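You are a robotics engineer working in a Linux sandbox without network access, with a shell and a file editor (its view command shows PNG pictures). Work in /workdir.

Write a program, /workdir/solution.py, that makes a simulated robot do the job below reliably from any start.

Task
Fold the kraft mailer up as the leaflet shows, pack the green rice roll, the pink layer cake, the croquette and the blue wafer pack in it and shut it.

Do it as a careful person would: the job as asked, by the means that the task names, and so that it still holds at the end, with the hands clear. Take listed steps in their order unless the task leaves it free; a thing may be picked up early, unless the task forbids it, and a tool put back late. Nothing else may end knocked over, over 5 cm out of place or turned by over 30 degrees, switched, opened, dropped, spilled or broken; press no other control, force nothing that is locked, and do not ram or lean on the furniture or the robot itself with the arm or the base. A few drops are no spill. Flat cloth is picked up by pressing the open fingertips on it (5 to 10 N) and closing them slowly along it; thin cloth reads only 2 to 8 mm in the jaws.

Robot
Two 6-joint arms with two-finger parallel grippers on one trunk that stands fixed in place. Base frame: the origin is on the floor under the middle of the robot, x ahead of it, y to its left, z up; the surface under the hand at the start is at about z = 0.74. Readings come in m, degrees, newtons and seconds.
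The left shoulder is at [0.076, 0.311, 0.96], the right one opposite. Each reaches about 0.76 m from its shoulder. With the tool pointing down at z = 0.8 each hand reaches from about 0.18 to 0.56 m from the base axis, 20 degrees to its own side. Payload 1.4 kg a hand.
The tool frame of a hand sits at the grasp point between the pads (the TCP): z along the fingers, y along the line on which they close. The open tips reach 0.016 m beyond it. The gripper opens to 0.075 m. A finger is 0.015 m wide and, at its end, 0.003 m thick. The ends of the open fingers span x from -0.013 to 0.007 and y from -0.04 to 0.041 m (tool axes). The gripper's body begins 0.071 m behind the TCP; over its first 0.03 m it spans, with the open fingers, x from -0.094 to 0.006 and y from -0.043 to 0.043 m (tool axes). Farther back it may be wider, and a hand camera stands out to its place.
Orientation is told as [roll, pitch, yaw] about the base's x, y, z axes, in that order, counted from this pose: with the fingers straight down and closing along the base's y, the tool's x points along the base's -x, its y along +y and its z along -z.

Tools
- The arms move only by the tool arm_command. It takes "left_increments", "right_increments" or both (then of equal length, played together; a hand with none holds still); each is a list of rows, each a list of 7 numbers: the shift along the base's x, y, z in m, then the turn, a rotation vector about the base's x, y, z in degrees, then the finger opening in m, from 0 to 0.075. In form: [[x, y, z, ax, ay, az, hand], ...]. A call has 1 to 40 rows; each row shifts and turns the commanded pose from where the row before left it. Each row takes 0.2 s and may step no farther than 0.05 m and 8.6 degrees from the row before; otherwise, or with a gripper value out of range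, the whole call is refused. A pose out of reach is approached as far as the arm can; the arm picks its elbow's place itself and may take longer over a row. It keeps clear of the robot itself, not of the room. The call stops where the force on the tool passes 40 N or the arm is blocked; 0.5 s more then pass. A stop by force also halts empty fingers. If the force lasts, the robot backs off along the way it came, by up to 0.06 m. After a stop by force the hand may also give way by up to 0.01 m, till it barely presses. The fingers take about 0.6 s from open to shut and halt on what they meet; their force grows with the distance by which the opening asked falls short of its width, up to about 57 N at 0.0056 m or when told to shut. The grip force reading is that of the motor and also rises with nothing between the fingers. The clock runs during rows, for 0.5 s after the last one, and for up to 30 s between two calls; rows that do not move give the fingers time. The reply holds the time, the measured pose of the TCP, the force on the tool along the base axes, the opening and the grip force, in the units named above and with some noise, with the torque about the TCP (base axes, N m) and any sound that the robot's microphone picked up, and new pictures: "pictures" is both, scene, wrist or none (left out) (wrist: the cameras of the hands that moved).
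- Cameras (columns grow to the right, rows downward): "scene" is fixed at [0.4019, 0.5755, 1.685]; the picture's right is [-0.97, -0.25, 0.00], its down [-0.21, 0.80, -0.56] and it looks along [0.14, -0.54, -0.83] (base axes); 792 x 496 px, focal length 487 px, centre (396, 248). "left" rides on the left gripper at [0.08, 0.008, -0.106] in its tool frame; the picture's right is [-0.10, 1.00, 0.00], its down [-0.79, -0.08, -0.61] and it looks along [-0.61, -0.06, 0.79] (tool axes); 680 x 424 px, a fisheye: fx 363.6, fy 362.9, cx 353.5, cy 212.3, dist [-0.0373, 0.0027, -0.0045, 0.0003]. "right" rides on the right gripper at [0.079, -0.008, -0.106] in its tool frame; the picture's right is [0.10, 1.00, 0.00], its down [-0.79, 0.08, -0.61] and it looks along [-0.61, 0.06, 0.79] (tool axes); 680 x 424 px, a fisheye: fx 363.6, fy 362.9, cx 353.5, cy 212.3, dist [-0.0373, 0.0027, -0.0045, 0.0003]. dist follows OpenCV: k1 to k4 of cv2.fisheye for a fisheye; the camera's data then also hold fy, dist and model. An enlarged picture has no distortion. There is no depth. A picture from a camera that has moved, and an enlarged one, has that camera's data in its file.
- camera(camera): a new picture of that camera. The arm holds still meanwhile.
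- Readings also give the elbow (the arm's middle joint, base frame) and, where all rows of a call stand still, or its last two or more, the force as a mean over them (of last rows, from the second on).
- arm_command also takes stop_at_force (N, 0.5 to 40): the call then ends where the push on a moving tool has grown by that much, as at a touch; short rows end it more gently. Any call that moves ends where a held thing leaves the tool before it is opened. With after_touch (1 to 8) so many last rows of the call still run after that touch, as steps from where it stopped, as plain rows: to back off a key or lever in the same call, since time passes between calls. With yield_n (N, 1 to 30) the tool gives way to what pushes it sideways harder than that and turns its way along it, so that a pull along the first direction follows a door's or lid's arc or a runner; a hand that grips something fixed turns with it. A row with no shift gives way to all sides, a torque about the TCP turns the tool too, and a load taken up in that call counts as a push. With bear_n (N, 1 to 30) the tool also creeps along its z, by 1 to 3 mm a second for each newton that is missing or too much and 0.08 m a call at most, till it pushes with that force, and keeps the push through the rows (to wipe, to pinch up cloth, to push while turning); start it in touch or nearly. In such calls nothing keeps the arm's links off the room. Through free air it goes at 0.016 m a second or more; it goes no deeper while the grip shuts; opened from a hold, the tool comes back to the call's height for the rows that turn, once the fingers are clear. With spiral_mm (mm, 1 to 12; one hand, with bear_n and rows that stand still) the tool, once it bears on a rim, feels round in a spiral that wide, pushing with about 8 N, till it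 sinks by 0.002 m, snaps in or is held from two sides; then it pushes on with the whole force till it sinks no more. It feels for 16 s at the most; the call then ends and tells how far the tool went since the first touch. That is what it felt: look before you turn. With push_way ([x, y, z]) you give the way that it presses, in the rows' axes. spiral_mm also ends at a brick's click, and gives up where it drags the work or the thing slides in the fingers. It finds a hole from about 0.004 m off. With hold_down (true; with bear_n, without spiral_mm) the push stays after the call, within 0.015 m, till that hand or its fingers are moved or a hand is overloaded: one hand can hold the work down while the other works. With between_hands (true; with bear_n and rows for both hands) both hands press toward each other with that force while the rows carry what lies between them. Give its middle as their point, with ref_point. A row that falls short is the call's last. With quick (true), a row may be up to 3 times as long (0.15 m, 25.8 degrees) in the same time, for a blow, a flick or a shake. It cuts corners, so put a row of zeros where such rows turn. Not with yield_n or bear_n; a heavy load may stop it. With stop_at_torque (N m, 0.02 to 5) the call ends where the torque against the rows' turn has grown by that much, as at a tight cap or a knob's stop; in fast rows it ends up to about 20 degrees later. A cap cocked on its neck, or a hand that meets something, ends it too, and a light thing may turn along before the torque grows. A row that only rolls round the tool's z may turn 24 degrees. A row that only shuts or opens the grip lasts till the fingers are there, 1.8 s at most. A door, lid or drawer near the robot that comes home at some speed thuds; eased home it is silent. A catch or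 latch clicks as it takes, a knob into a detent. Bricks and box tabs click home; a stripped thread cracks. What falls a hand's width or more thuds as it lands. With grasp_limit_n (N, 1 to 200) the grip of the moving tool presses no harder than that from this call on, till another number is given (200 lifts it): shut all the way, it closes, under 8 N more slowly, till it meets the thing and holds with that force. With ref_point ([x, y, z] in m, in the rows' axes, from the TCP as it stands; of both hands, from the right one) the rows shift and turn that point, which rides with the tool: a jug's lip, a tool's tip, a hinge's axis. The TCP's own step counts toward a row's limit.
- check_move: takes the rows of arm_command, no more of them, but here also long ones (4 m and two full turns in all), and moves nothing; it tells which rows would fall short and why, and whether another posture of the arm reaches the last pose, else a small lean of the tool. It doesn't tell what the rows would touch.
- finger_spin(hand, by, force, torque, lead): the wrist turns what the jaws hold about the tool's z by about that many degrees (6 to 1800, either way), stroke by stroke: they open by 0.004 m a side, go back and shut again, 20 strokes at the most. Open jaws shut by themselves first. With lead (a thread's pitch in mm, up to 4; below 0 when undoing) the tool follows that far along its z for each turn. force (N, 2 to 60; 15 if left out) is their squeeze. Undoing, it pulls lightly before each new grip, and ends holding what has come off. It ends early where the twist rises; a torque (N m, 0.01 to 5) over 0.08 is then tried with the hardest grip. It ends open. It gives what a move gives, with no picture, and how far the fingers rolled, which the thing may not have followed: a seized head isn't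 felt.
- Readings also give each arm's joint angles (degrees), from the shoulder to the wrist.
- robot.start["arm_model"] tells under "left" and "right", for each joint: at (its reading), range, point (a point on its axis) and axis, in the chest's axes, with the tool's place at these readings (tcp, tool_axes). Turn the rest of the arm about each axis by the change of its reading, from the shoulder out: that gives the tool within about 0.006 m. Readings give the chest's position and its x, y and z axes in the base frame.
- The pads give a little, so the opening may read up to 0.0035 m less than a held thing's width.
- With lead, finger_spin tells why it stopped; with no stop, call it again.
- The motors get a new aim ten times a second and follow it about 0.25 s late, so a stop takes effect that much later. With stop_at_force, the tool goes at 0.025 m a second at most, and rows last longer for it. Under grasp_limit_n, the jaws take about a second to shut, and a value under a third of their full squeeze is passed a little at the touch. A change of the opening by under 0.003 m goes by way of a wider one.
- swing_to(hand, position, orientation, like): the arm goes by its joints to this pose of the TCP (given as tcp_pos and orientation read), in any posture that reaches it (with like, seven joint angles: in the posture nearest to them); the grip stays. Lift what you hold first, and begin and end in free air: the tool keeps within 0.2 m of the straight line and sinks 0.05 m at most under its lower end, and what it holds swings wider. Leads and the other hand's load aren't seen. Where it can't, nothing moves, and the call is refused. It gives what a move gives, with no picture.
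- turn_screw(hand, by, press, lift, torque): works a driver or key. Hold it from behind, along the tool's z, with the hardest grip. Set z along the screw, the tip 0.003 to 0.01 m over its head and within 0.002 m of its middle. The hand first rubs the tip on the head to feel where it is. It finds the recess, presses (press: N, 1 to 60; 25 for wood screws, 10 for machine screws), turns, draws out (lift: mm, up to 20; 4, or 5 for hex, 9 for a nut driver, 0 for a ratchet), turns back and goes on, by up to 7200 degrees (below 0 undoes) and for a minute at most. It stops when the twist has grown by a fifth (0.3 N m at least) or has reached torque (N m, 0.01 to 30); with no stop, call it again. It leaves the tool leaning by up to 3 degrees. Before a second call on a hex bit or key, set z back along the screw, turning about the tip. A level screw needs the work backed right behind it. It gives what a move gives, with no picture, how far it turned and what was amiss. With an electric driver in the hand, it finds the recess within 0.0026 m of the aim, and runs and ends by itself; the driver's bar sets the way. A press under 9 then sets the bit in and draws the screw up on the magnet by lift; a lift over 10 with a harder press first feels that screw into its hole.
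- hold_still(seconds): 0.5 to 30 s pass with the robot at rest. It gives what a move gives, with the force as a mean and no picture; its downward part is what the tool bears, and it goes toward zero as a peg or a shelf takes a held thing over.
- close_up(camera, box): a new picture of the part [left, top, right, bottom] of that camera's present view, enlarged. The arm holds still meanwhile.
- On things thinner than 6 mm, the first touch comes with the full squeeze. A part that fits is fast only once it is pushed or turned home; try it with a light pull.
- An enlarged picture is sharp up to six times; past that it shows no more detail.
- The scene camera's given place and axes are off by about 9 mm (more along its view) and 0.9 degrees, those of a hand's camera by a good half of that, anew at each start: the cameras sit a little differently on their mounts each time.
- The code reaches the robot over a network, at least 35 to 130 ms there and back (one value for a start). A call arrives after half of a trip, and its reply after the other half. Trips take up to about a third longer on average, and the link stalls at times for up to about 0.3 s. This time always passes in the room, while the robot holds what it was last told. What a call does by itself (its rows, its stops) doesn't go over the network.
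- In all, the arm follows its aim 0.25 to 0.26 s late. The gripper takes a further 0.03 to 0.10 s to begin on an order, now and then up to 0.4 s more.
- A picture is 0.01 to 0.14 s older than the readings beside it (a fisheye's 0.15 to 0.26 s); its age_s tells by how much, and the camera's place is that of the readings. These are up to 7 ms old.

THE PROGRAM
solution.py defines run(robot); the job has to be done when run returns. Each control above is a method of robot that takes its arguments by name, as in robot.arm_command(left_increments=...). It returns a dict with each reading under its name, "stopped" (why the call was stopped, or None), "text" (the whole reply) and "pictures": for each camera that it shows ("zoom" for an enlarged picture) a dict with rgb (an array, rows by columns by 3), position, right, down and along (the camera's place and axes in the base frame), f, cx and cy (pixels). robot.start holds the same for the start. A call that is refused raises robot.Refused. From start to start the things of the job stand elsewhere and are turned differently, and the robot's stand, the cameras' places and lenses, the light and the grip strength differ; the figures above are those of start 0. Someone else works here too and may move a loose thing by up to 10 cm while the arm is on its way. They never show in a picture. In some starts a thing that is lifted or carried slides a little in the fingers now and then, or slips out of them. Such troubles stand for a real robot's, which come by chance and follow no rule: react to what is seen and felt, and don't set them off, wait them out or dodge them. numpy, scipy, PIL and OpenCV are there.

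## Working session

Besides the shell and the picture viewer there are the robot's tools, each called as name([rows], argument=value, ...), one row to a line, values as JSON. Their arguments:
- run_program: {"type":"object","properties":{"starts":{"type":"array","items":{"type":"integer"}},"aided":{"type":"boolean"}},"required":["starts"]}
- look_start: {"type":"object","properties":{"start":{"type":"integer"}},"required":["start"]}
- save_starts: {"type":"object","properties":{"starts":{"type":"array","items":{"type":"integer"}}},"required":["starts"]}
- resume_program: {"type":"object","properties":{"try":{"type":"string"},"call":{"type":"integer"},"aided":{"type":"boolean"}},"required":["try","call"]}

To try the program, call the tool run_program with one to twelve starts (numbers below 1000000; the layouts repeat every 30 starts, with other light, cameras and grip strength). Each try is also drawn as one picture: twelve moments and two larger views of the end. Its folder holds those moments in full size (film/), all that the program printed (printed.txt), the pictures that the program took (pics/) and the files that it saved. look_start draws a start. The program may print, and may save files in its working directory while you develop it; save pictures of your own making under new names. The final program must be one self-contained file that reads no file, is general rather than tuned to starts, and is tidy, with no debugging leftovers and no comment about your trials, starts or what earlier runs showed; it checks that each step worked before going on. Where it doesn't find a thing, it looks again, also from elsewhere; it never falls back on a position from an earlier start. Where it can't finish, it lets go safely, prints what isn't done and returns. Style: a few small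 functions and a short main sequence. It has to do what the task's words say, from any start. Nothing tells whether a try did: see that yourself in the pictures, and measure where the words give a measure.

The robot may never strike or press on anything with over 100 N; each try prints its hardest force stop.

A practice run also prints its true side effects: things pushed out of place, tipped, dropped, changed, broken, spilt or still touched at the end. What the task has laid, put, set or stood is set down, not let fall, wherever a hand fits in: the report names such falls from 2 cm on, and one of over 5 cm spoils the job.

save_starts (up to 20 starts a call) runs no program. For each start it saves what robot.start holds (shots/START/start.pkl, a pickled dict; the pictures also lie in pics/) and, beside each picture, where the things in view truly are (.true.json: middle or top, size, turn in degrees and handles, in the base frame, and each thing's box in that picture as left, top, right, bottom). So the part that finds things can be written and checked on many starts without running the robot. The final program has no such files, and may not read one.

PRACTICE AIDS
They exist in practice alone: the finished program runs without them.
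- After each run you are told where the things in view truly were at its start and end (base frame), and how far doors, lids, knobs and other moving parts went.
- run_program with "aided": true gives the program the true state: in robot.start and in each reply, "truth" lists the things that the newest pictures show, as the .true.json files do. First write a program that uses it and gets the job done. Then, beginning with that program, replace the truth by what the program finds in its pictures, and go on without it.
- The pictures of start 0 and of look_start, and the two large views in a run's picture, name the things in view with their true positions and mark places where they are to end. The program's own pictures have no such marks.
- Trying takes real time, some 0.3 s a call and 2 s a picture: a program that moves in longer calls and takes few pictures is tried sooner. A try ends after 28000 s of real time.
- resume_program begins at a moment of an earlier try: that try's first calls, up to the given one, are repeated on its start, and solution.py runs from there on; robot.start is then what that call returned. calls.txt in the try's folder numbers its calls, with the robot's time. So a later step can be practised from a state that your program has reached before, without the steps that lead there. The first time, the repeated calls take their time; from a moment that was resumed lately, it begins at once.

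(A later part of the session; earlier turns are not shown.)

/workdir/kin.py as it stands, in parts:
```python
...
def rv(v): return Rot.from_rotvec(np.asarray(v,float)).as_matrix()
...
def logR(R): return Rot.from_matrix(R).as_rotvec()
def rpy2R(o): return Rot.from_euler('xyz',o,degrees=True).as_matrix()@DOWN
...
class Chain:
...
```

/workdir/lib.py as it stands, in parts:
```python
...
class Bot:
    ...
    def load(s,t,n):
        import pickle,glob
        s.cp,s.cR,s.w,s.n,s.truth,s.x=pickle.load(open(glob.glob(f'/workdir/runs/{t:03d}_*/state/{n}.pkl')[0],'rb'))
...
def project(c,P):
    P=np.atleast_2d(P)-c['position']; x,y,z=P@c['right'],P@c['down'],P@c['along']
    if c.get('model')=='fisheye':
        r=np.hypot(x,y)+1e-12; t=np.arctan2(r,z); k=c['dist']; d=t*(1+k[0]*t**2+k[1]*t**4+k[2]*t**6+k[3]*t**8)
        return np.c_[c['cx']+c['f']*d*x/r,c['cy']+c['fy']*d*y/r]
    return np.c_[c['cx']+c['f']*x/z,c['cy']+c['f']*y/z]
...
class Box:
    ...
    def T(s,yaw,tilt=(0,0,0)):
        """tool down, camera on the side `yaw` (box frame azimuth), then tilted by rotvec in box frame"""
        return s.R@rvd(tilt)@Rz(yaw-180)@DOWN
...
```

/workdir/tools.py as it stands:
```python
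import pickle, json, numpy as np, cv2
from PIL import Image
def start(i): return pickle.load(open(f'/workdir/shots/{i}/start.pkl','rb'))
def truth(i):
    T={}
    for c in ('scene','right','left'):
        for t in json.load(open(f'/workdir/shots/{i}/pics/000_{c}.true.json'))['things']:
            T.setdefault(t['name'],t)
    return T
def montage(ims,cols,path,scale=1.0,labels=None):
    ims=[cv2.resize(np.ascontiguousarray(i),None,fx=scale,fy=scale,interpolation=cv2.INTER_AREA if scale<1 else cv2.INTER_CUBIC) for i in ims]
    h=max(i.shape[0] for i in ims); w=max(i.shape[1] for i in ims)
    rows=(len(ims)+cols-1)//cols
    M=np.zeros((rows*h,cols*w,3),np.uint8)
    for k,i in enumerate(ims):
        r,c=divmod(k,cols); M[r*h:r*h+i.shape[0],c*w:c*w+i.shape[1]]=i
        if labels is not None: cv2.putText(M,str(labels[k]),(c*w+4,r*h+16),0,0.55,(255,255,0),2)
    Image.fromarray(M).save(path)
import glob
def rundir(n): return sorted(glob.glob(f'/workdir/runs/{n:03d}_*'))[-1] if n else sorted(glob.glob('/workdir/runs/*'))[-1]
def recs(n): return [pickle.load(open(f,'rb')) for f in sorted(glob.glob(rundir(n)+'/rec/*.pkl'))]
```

```bash
cd /workdir; cat > vis0.py <<'E'
import numpy as np, cv2
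from lib import *
from scipy.optimize import least_squares
HALF=[(0,-108.5),(5,-109.5),(9.2,-113.6),(11,-118.9),(89,-118.9),(90,-117.4),(118,-115.5),(142.7,-101.5),(142.7,-64),(138.8,-59.5),(153.7,-58.3),(154,-55.5),(218.2,-52.3),(218.2,-42),(220.2,-40),(220.2,-21),(218.2,-19),
 (218.2,19),(220.2,21),(220.2,40),(218.2,42),(218.2,52.3),(154,55.5),(153.7,58.3),(139,59.5),(142.9,64.2),(142.9,101.9),(118.2,116.1),(90.5,118),(84,121),(92,123.3),(100.4,127),(110.2,134),(121,145.4),(129.2,156.4),(137.2,169.5),(137.5,209.5),(84.5,229.1),(83.5,233.8),(79.5,234),(79.5,267),(78,276.5),(72.6,284.6),(65.9,289.1),(58.2,290.7)]
OUT=np.array(HALF+[(-u,v) for u,v in HALF[::-1][:-1]],float)
def samples(poly,step=6):
    P=[];N=[]
    for a,b in zip(poly,np.roll(poly,-1,0)):
        L=np.linalg.norm(b-a); n=int(L/step+0.4)
        for k in range(n): P.append(a+(b-a)*(k+.5)/n); N.append(np.array([b[1]-a[1],a[0]-b[0]])/L)
    return np.array(P),np.array(N)
SP,SN=samples(OUT)
def warm(rgb):
    f=cv2.GaussianBlur(rgb.astype(np.float32),(0,0),0.8)
    return (f[...,0]-f[...,2])/(f[...,0]+f[...,2]+40), f.mean(2)
def at(im,xy):
    xy=np.asarray(xy,np.float32); sh=xy.shape[:-1]; xy=xy.reshape(-1,xy.shape[-2],2) if xy.ndim>2 else xy[None]
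    return cv2.remap(im,xy[...,0]-0.5,xy[...,1]-0.5,cv2.INTER_LINEAR,borderMode=cv2.BORDER_CONSTANT,borderValue=0).reshape(sh)
def moved(c,x):
    c=dict(c); R=rv(x[3:]); c['position']=c['position']+x[:3]
    for k in ('right','down','along'): c[k]=R@c[k]
    return c
def fitcam(c,B,dbg=None):
    W,L=warm(c['rgb']); cls=np.where(L<45,0,np.clip((W-0.03)/0.08,-1,1)).astype(np.float32)
    P=B.o+np.c_[SP,np.full(len(SP),1.2)]@B.R.T/1000; N=np.c_[SN,np.zeros(len(SN))]@B.R.T
    best=None
    for dz in np.radians([-4,0,4]):
      for a in np.radians(np.arange(-7,7.1,1)):
        for e in np.radians(np.arange(-7,7.1,1)):
            x=np.r_[0,0,0,a*c['right']+e*c['down']+dz*c['along']]; m=moved(c,x)
            s=np.sum(np.minimum(at(cls,project(m,P-0.005*N)),-at(cls,project(m,P+0.005*N))).clip(0))
            if best is None or s>best[0]: best=(s,x)
    x=best[1]
    for S in (20,12,8,5,3):
        m=moved(c,x); p=project(m,P); T=project(m,P+0.001*np.cross([0,0,1],N))-p; n=np.c_[T[:,1],-T[:,0]]; n/=np.linalg.norm(n,axis=1)[:,None]
        n*=np.sign(np.sum(n*(project(m,P+0.001*N)-p),1))[:,None]
        t=np.arange(-S-4,S+4.1,0.5); pr=at(W,p[:,None]+t[None,:,None]*n[:,None]); cl=at(cls,p[:,None]+t[None,:,None]*n[:,None])
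        g=(pr[:,6:-10]-pr[:,10:-6])*((cl[:,:-16]>0.5)&(cl[:,16:]<-0.5)); k=g.argmax(1); ok=(g.max(1)>0.04)&(k>0)&(k<g.shape[1]-1)
        q=p+t[8:-8][k][:,None]*n
        f=lambda x: np.r_[np.sum((project(moved(c,x),P[ok])-q[ok])*n[ok],1),x[:3]/0.02,x[3:]/0.1]
        r=least_squares(f,x,loss='cauchy',f_scale=max(0.7,S/6),x_scale=[.01]*3+[.03]*3); x=r.x
    if dbg is not None:
        im=c['rgb'].copy()
        for a in project(moved(c,x),P): cv2.circle(im,(int(a[0]),int(a[1])),1,(255,0,0),-1)
        for a in q[ok]: cv2.circle(im,(int(a[0]),int(a[1])),1,(0,255,0),-1)
        dbg.append(im)
    return x,ok.sum(),np.median(np.abs(r.fun[:-6])),np.sqrt(np.diag(np.linalg.inv(r.jac.T@r.jac)))*0.5
E
cat > t3.py <<'E'
from tools import *; from vis0 import *
np.set_printoptions(precision=1,suppress=True,linewidth=200)
R=recs(9); B=Box(0.468,0.099,-78.3); dbg=[]; out=[]
for r in R:
    for h in H:
        if h in r['pictures']:
            c=r['pictures'][h]
            x,n,res,sd=fitcam(c,B,dbg); p=np.array(r[h+'_tcp_pos']); Rt=rpy2R(r[h+'_orientation'])
            tp=p+0.016*Rt[:,2]; tt=c['position']+x[:3]+rv(x[3:])@(tp-c['position'])
            print(h[0],n,'%.2f'%res,'tip',1000*(tt-tp),'rot',np.degrees(x[3:]),'tool',np.degrees(Rt.T@x[3:]),'sd',1000*sd[:3].max().round(4),np.array(r[h+'_joint angles']))
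            out.append((h,r[h+'_joint angles'],p,Rt,{k:v for k,v in c.items() if k!='rgb'},x,n,sd))
pickle.dump(out,open('tmp/cal22.pkl','wb'))
montage(dbg[2:8],3,'tmp/v.png',0.7)
E
python3 t3.py
```

```text
l 152 0.01 tip [-2.6  2.4  0.5] rot [-1.1 -0.6 -0.8] tool [ 1.1 -0.6  0.7] sd 1.4 [-38.4   4.5   0.   90.3  84.7  90.8 -38.3]
r 146 0.02 tip [-6.5 12.8 -0.6] rot [2.2 1.5 0.3] tool [-2.2  1.5 -0.3] sd 1.6 [-30.2  25.1   0.   80.4  73.9  90.5 -30. ]
l 99 0.05 tip [9.1 5.4 2.3] rot [ 0.5 -0.2 -0.5] tool [-0.1  0.5  0.5] sd 0.8 [ 38.3  41.3   0.   88.8  49.   89.9 -60. ]
l 162 0.01 tip [-6.2  5.9  1.4] rot [-0.5  0.2 -1. ] tool [0.3 0.8 0.8] sd 0.3 [  9.9  29.3   0.  100.8  44.3  62.9  30.6]
l 155 0.04 tip [4.2 9.1 0.2] rot [ 0.4 -0.1 -0.4] tool [-0.3  0.3  0.4] sd 0.6 [ 34.4  49.8   0.   53.7  73.7  84.6 -15.2]
l 123 0.02 tip [5.  9.6 2.3] rot [ 0.4  0.1 -0.5] tool [-0.   0.4  0.5] sd 0.3 [ 36.3  33.    0.  103.5  37.5  89.4 -27. ]
l 133 0.02 tip [ 2.9  8.  -3.1] rot [ 0.8 -0.4 -0.9] tool [-0.2  0.7  1. ] sd 0.9 [ 24.9  19.8   0.   96.6  46.4  65.6 -35.8]
l 174 0.03 tip [-2.5  9.4  0. ] rot [ 0.4 -0.1 -0.9] tool [-0.1  0.4  0.9] sd 0.3 [ 23.7  30.4   0.  105.3  26.1  73.6   5.4]
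l 218 0.05 tip [-3.3  6.8  1. ] rot [ 0.1  0.1 -0.8] tool [0.1 0.2 0.8] sd 0.4 [19.6 17.8  0.  99.4 52.1 82.3 -1.3]
l 151 0.01 tip [ 3.1 10.9  0.4] rot [ 0.8 -0.4 -0.2] tool [-0.5  0.5  0.6] sd 0.4 [ 29.3  16.9   0.  119.4  13.7  76.3 -27.7]
l 205 0.03 tip [-5.7  5.2  2.9] rot [-0.3  0.4 -0.9] tool [0.2 0.6 0.8] sd 0.5 [ 19.4  17.9   0.  104.   56.7  83.2  31.5]
l 208 0.03 tip [-4.1  9.3 -0.1] rot [ 0.4 -0.  -0.9] tool [-0.2  0.3  0.9] sd 0.3 [ 28.2  16.    0.  121.4  14.6  78.4  44.3]
l 131 0.03 tip [ 4.7 11.1  1.3] rot [ 0.8 -0.1 -0.5] tool [-0.2  0.6  0.7] sd 0.4 [ 37.6  23.7   0.  116.9  15.8  85.7 -28.2]
l 146 0.02 tip [6.9 1.9 2.9] rot [ 0.1 -0.3 -0.8] tool [-0.2  0.1  0.9] sd 0.8 [ 31.3  14.6   0.  120.5  38.1  89.7 -69.1]
l 136 0.03 tip [7.  1.6 3.2] rot [ 0.1 -0.6 -0.8] tool [-0.4  0.2  0.9] sd 0.6 [ 24.6  12.    0.  119.9  37.7  81.2 -84. ]
l 155 0.04 tip [5.5 8.2 2. ] rot [ 0.5 -0.5 -0.5] tool [-0.4  0.3  0.7] sd 0.8 [ 28.5  25.8   0.   92.5  46.1  80.9 -52.6]
r 196 0.25 tip [ -2.2 -16.5 -12.3] rot [-2.7  1.7  0.3] tool [-1.1  3.  -0.5] sd 0.4 [ 48.8  23.3   0.  103.   18.6  87.9 -25. ]
r 130 0.04 tip [  1.  -18.6  -8.4] rot [-2.6  1.3  0.8] tool [-2.1  2.2 -0. ] sd 0.3 [ 42.4  56.9   0.   60.7  47.2  68.5 -58.9]
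r 232 0.05 tip [-4.9 -7.6 -7.3] rot [-2.1  1.3  0.6] tool [ 1.8  1.8 -0.4] sd 0.4 [46.  31.3  0.  85.1 38.6 80.7 37.4]
r 165 0.07 tip [  2.7 -20.7  -7.2] rot [-3.1  1.4  0.6] tool [-2.1  2.6 -0.8] sd 0.4 [ 48.9  47.2   0.   72.4  40.2  88.1 -51.5]
r 209 0.05 tip [-2.8 -1.8 -3.1] rot [-1.7  1.2  0.7] tool [ 2.   0.7 -0.7] sd 0.4 [46.9 41.7  0.  71.9 63.9 92.1 64.6]
r 206 0.04 tip [-6.9 -0.7 -3.6] rot [-1.6  1.5  0.6] tool [ 1.8  1.2 -0.5] sd 0.4 [36.9 58.6  0.  33.3 85.3 88.5 48.4]
r 255 0.03 tip [-5.4 -5.2 -6.9] rot [-2.   1.6  0.5] tool [ 1.5  2.1 -0.6] sd 0.3 [40.5 22.2  0.  94.3 39.6 88.8 29.8]
r 194 0.06 tip [ -7.2 -11.   -2.9] rot [-1.9  2.   0.7] tool [-0.5  2.7 -0.6] sd 0.3 [ 36.9  46.4   0.   76.2  45.9  87.2 -14.6]
r 202 0.05 tip [ -3.9 -15.2  -3. ] rot [-2.   1.6  0.3] tool [-0.5  2.6 -0. ] sd 0.2 [ 40.   53.6   0.   58.5  59.3  81.  -20.4]
r 241 0.04 tip [-7.4 -1.9 -0.2] rot [-1.3  1.7  0.7] tool [ 1.4  1.8 -0.2] sd 0.3 [29.8 50.2  0.  61.6 60.  74.6 31.7]
r 176 0.03 tip [  1.1 -21.   -9.9] rot [-3.   1.4  0.5] tool [-1.5  3.  -0.5] sd 0.3 [ 50.3  39.5   0.   95.1  18.8  84.3 -35.7]
r 215 0.03 tip [ -2.5 -16.1  -7.3] rot [-2.7  1.5  0.8] tool [-1.   2.9 -1. ] sd 0.2 [ 49.5  25.5   0.  116.7  12.4  89.8 -22.5]
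r 241 0.03 tip [-8.7 -7.1 -3.8] rot [-1.6  1.9  0.7] tool [ 0.   2.4 -1. ] sd 0.3 [36.9 41.   0.  65.6 61.3 96.5  0. ]
r 172 0.01 tip [  0.7 -18.9  -7.3] rot [-3.2  1.1  0.3] tool [-1.3  2.9 -1. ] sd 0.4 [ 55.1  43.4   0.   65.8  53.1  98.6 -37.9]
```

View /workdir/tmp/v.png

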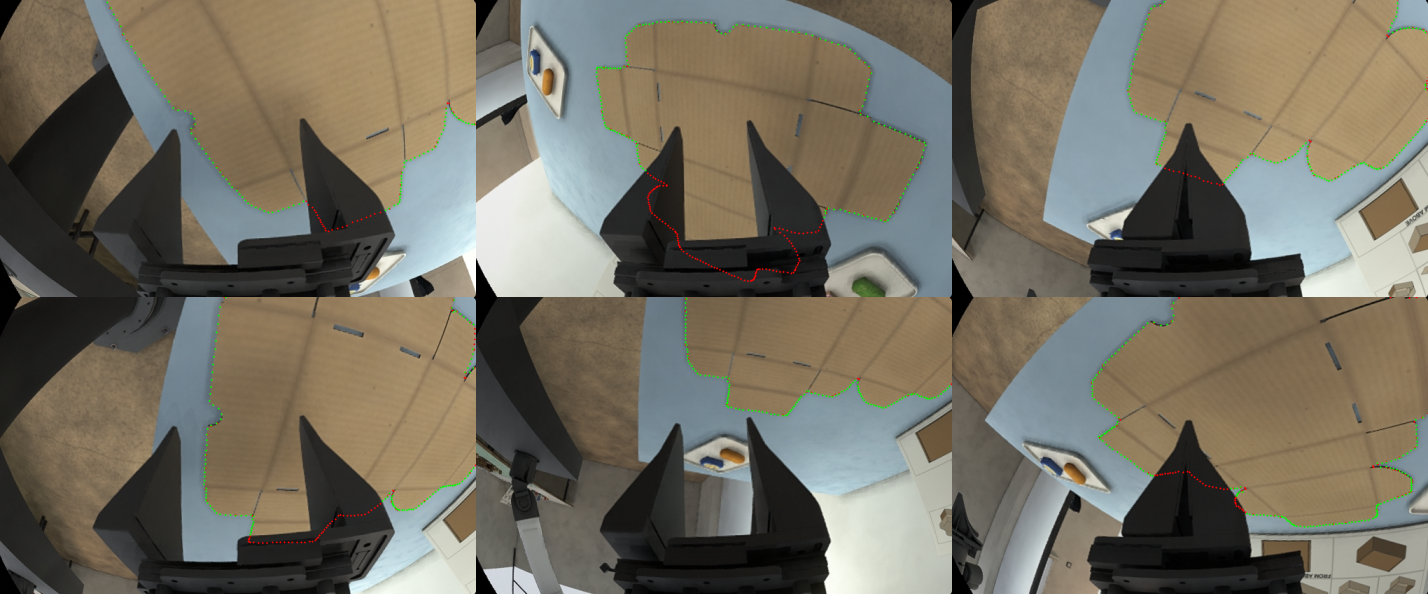

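```bash
cd /workdir; cat > t4.py <<'E'
from tools import *; from vis0 import *
np.set_printoptions(precision=1,suppress=True,linewidth=200)
D=pickle.load(open('tmp/cal22.pkl','rb')); s=start(22)
for h in H:
    ch=Chain(s['arm_model'][h],np.array(s['chest position']))
    rows=[];Y=[];Wt=[]
    for hh,q,p,Rt,c,x,n,sd in D:
        if hh!=h: continue
        q=np.radians(q)[[0,1,3,4,5,6]]; p0,R0,P,A=ch.fk(q); cp=c['position']
        if len(rows)<3: print('fk-read',1000*(p0-p),np.degrees(logR(R0@Rt.T)),'cam in tool',1000*Rt.T@(cp-p))
        J=np.vstack([np.cross(A,cp-P).T,A.T])
        M=np.zeros((6,6)); M[:3,:3]=Rt; M[3:,3:]=Rt
        com=P[5]+0.03*R0[:,2]
        tau=np.array([A[i]@np.cross(com-P[i],[0,0,-1]) for i in range(6)])
        rows.append((J,M,J*tau,J*np.sign(tau),tau)); Y.append(x)
    Y=np.array(Y); w=np.array([1e3]*3+[57.3/0.2]*3)
    for name,sel,pr in (('off+mount',(0,1),[.03]*6+[.005]*3+[.01]*3),('+flex',(0,1,2),[.03]*6+[.005]*3+[.01]*3+[.1]*6),('+play',(0,1,3),[.03]*6+[.005]*3+[.01]*3+[.01]*6),('+both',(0,1,2,3),[.03]*6+[.005]*3+[.01]*3+[.1]*6+[.01]*6)):
        X=np.vstack([np.hstack([r[k] for k in sel])*w[:,None] for r in rows]); y=(Y*w).ravel()
        th=np.linalg.solve(X.T@X+np.diag(1/np.array(pr)**2),X.T@y); res=((y-X@th).reshape(-1,6)/w)
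        print(h,name,'rms',1000*res[:,:3].std(0),np.degrees(res[:,3:].std(0)).round(2),'off',np.degrees(th[:6]),'mount',1000*th[6:9],np.degrees(th[9:12]),np.degrees(th[12:]))
        if name=='+flex': print(np.c_[1000*res[:,:3],np.degrees(res[:,3:]),[100*r[4][3:] for r in rows]])
E
python3 t4.py
```

```text
fk-read [-0.3  0.3  0. ] [0. 0. 0.] cam in tool [  80.     8.2 -106.7]
fk-read [-0.2 -0.1 -0.1] [-0.   0.1 -0. ] cam in tool [  80.1    7.6 -106.9]
fk-read [-0.1  0.5 -0.3] [0.1 0.1 0.1] cam in tool [  79.9    8.3 -107. ]
left off+mount rms [0.9 1.4 1. ] [0.3 0.2 0.2] off [-0.4 -0.2  0.4 -0.2 -0.4 -1.1] mount [ 2.9  5.1 -3.3] [-0.3  0.5 -0. ] []
left +flex rms [0.8 1.3 1. ] [0.3 0.2 0.2] off [-0.4 -0.5 -0.2 -0.2 -0.4 -1.1] mount [ 2.8  5.1 -2.9] [-0.2  0.6  0. ] [0.  0.6 2.  1.4 5.5 0. ]
[[ 0.7 -1.3 -2.7 -1.1 -0.8 -0.   0.1 -0.1  0. ]
 [ 1.5  0.3  0.4  0.4  0.   0.2  0.2  0.   0. ]
 [ 0.1 -0.3  1.  -0.3  0.3 -0.1  1.3  3.  -0. ]
 [ 0.1 -0.6 -1.3  0.2 -0.3  0.3  0.7  0.6 -0. ]
 [ 0.7  1.3  0.2  0.2  0.   0.2  1.5  0.1  0. ]
 [-0.4 -0.9 -1.5  0.3 -0.  -0.2  4.   2.6 -0. ]
 [-1.  -0.   0.4  0.1 -0.1 -0.1  4.3  1.7 -0. ]
 [-1.6 -2.2  0.  -0.1 -0.2 -0.   2.6  0.9 -0. ]
 [-0.4  1.2  0.5  0.1 -0.2  0.3  6.9  1.3  0. ]
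 [-0.5 -1.3  0.8 -0.  -0.  -0.1  0.3  0.8 -0. ]
 [ 1.2  1.5  1.1  0.2 -0.3  0.   6.5  1.2 -0. ]
 [ 0.8  2.1  0.3  0.2 -0.   0.1  5.6  0.4  0. ]
 [ 0.7 -2.1  0.2 -0.   0.1 -0.1  1.7  0.   0. ]
 [ 0.5 -1.9  0.5 -0.  -0.  -0.1  2.5  1.   0. ]
 [-0.3  0.7  0.5  0.1 -0.2  0.1  3.7  1.   0. ]]
left +play rms [0.9 1.3 0.8] [0.2 0.1 0.2] off [-0.3 -0.2  0.3 -0.2 -1.1 -1.1] mount [ 3.2  5.2 -3.6] [-0.3  0.6 -0. ] [ 0.  -0.   0.  -0.   0.8 -0. ]
left +both rms [0.8 1.3 0.7] [0.1 0.1 0.2] off [-0.3 -0.5 -0.1 -0.2 -1.  -1.1] mount [ 3.   5.2 -3.2] [-0.3  0.6 -0. ] [ 0.   0.8  1.7  1.  -1.3  0.   0.  -0.1 -0.  -0.   0.8 -0. ]
fk-read [-0.2  0.  -0.5] [-0.   0.  -0.1] cam in tool [  79.3   -7.4 -105.8]
fk-read [-0.7  0.1 -0.1] [0.1 0.  0.1] cam in tool [  80.1   -7.6 -106. ]
fk-read [-0.3 -0.2 -0.2] [-0.  0.  0.] cam in tool [  79.5   -7.5 -105.9]
right off+mount rms [1.6 3.5 1.7] [0.3 0.3 0.2] off [-0.8  1.9 -1.9  2.5  0.6 -1.2] mount [ 7.2  4.1 -3.8] [-0.7  0.2 -0.3] []
right +flex rms [1.5 3.5 1.4] [0.3 0.3 0.2] off [-0.8  2.8 -2.5  2.5  0.5 -1.2] mount [ 7.4  4.1 -2.8] [-0.6  0.1 -0.2] [ 0.  -1.9  1.2  7.9  5.7  0. ]
[[ 4.5 11.  -2.8  0.8 -0.9 -0.3  0.1 -0.1  0. ]
 [ 1.  -2.3 -1.1  0.3  0.2 -0.   8.   0.2 -0. ]
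 [ 2.1  1.7  1.3 -0.4  0.1  0.3  3.5  2.3 -0. ]
 [ 0.3 -2.  -1.5 -0.1  0.1  0.1  5.9  1.  -0. ]
 [ 3.4 -1.3  1.3 -0.3 -0.   0.1  4.8  0.2 -0. ]
 [-0.  -0.9 -0.6 -0.2  0.1  0.   0.6 -0.2 -0. ]
 [-0.7  3.8 -0.8 -0.4  0.1 -0.1  0.7  0.2 -0. ]
 [ 1.1  0.  -1.4  0.1 -0.  -0.1  5.6  0.1 -0. ]
 [ 0.8  1.8  1.7 -0.1  0.   0.1  2.8  0.3 -0. ]
 [ 2.1  0.1  1.3 -0.3 -0.1 -0.3  2.1  1.  -0. ]
 [-0.2  3.3  2.1 -0.2  0.3  0.2  2.   1.7 -0. ]
 [ 3.1 -3.8  0.8 -0.2  0.   0.1  6.2  0.6 -0. ]
 [ 2.3 -2.8  0.9  0.1 -0.1  0.3  6.   0.  -0. ]
 [-0.3  2.4  0.1  0.2 -0.2  0.1  2.9 -0.7 -0. ]
 [ 1.4 -0.9 -0.8 -0.3 -0.3 -0.2  4.2 -0.9 -0. ]]
right +play rms [1.4 3.1 1.7] [0.2 0.4 0.2] off [-0.7  1.8 -1.8  2.2  0.5 -0.7] mount [ 7.4  4.  -4.3] [-0.7  0.2 -0.2] [ 0.   0.2 -0.2  0.2  0.2  0.6]
right +both rms [1.3 3.1 1.3] [0.3 0.3 0.2] off [-0.7  2.7 -2.4  2.2  0.4 -0.7] mount [ 7.6  4.  -3.5] [-0.6  0.1 -0.2] [ 0.  -2.2  1.4  7.8 -2.5  0.   0.   0.3 -0.3  0.2  0.2  0.6]
```

```bash
cd /workdir; cat > t5.py <<'E'
from tools import *; from vis0 import *
ims=[]
for i in (0,5,9,15):
    s=start(i)
    for h in H:
        c=s['pictures'][h]; p=np.array(s[h+'_tcp_pos']); R=rpy2R(s[h+'_orientation'])
        im=cv2.resize(c['rgb'][120:300,200:520],None,fx=1.5,fy=1.5,interpolation=cv2.INTER_CUBIC)
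        for y in (-0.0375,0.0375):
            for x in (-0.007,0.007):
                a=(project(c,p+R@np.array([x,y,0.016]))[0]-[200,120])*1.5
                cv2.circle(im,(int(a[0]),int(a[1])),2,(255,0,0),-1)
        ims.append(im)
montage(ims,4,'tmp/v.png',0.8)
E
python3 t5.py
```

```text
(no output)
```

View /workdir/tmp/v.png

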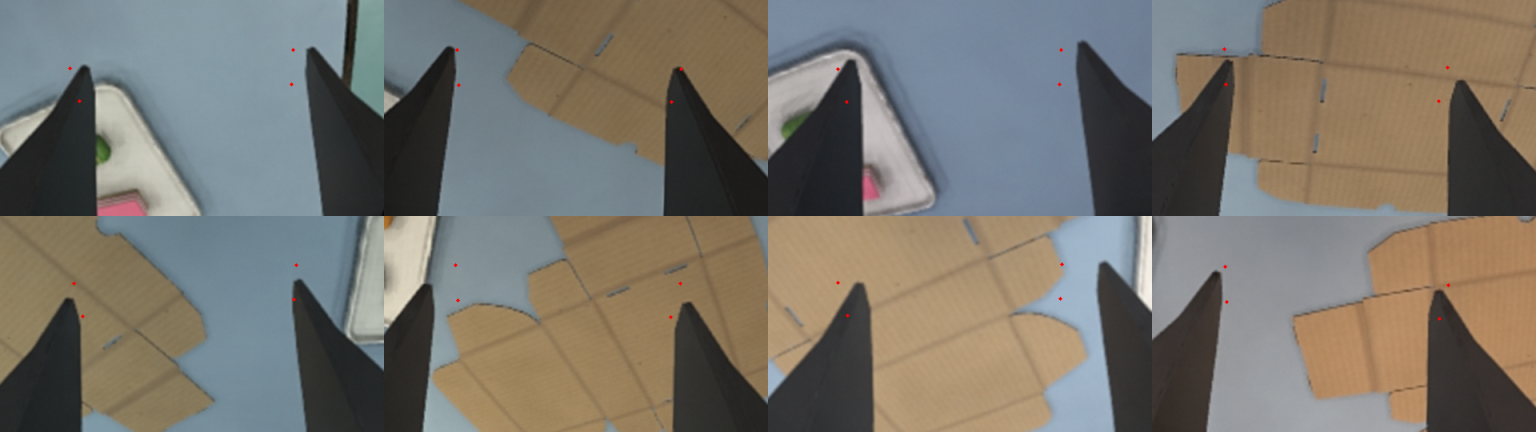

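```bash
cd /workdir; cat >> vis0.py <<'E'
def unproject(c,xy):
    xy=np.atleast_2d(xy).astype(float); x=(xy[:,0]-c['cx'])/c['f']; y=(xy[:,1]-c['cy'])/c.get('fy',c['f']); z=np.ones(len(x))
    if c.get('model')=='fisheye':
        d=np.hypot(x,y)+1e-12; t=d.copy(); k=c['dist']
        for _ in range(8): t=d/(1+k[0]*t**2+k[1]*t**4+k[2]*t**6+k[3]*t**8)
        x,y,z=x/d*np.sin(t),y/d*np.sin(t),np.cos(t)
    r=np.outer(x,c['right'])+np.outer(y,c['down'])+np.outer(z,c['along'])
    return r/np.linalg.norm(r,axis=1)[:,None]
def apex(c,guess,K=4,rad=48):
    x0,y0=int(guess[0]-rad),int(guess[1]-rad)
    g=c['rgb'][y0:y0+2*rad+20,x0:x0+2*rad].astype(np.float32).max(2)
    g=cv2.resize(cv2.GaussianBlur(g,(0,0),0.6),None,fx=K,fy=K,interpolation=cv2.INTER_CUBIC)
    lo,hi=np.percentile(g,3),np.percentile(g,70); thr=lo+0.4*(hi-lo)
    for _ in range(2):
        m=cv2.morphologyEx((g<thr).astype(np.uint8),cv2.MORPH_OPEN,np.ones((2*K,2*K),np.uint8))
        n,lab,st,_c=cv2.connectedComponentsWithStats(m)
        ks=[k for k in range(1,n) if st[k,1]+st[k,3]==g.shape[0] and st[k,1]>0]
        if not ks: return None
        m=lab==max(ks,key=lambda k:st[k,4]); ys,xs=np.nonzero(m); top=ys.min(); x=xs[ys<top+3*K].mean()
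        thr=0.5*(g[top+6*K,int(x)]+np.median(g[max(0,top-6*K):max(1,top-3*K),max(0,int(x)-4*K):int(x)+4*K]))
    return np.array([x0+(x+.5)/K,y0+top/K])
E
cat > t5.py <<'E'
from tools import *; from vis0 import *
np.set_printoptions(precision=1,suppress=True,linewidth=200)
def tips(r,h):
    c=r['pictures'][h]; p=np.array(r[h+'_tcp_pos']); R=rpy2R(r[h+'_orientation']); w=r[h+'_gripper_width']
    a=[apex(c,project(c,p+R@np.array([0.007,s*(w/2+0.0015),0.016]))[0]) for s in (-1,1)]
    if a[0] is None or a[1] is None: return None
    return w,np.array(a),unproject(c,np.array(a))@R,R.T@(c['position']-p)
for r in recs(9):
    for h in H:
        if h in r['pictures']:
            t=tips(r,h)
            if t: print(h,t[0],t[1].ravel())
M=[]
for i in range(30):
    for h in H:
        t=tips(start(i),h)
        if t is None: print(i,h,None); continue
        w,a,d,o=t
        A=np.c_[-d[0],d[1]]; k=np.linalg.lstsq(A,[0,w+0.003,0],rcond=None)[0]
        m=o+(d[0]*k[0]+d[1]*k[1])/2; M.append(np.r_[m,np.linalg.norm(A@k-[0,w+.003,0])])
M=1000*np.array(M); print(np.median(M,0),M[M[:,3]<2].mean(0),M[M[:,3]<2].std(0),(M[:,3]<2).sum())
E
python3 t5.py
```

```text
left 0.0751 [248.6 185.  432.7 169.5]
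right 0.0749 [248.5 179.5 434.3 193.5]
left 0.0751 [248.8 184.8 432.7 169.5]
left 0.0402 [287.4 181.  391.1 172.2]
left 0.0001 [338.5 176.2 338.5 176.2]
left 0.0749 [248.9 184.8 432.4 169.5]
left 0.0397 [287.7 180.8 390.7 172. ]
left 0.0 [338.5 176.2 338.5 176.2]
left 0.0745 [249.  185.  432.4 169.5]
left 0.0397 [287.8 180.8 390.7 172.2]
left 0.0001 [338.6 176.2 338.6 176.2]
left 0.0747 [249.  185.  432.6 169.5]
left 0.0396 [287.6 180.8 390.7 172.2]
left 0.0 [338.4 176.  338.4 176. ]
left 0.0749 [248.6 184.8 432.6 169.5]
left 0.0402 [287.4 181.  391.1 172.2]
right 0.0749 [248.5 179.5 434.1 193.2]
right 0.0397 [289.7 182.  393.8 190. ]
right 0.0 [341.7 185.5 341.7 185.5]
right 0.0751 [248.4 179.5 434.2 193.5]
right 0.0402 [289.1 182.  394.1 189.8]
right 0.0002 [341.7 185.5 341.7 185.5]
right 0.0746 [248.8 179.8 433.9 193.2]
right 0.0396 [289.9 182.  393.6 189.8]
right 0.0 [341.7 185.5 341.7 185.5]
right 0.0751 [248.3 179.5 434.2 193.5]
right 0.04 [289.3 182.  394.1 190. ]
right 0.0001 [344.2 183.8 344.2 183.8]
right 0.0747 [248.9 179.5 433.8 193.2]
right 0.0399 [289.5 182.  393.7 189.8]
0 left None
7 left None
16 left None
17 left None
19 left None
25 left None
26 left None
[ 5.1 -0.8 14.5  0.4] [ 5.3  0.1 14.9  0.3] [5.  3.4 6.3 0.2] 52
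```

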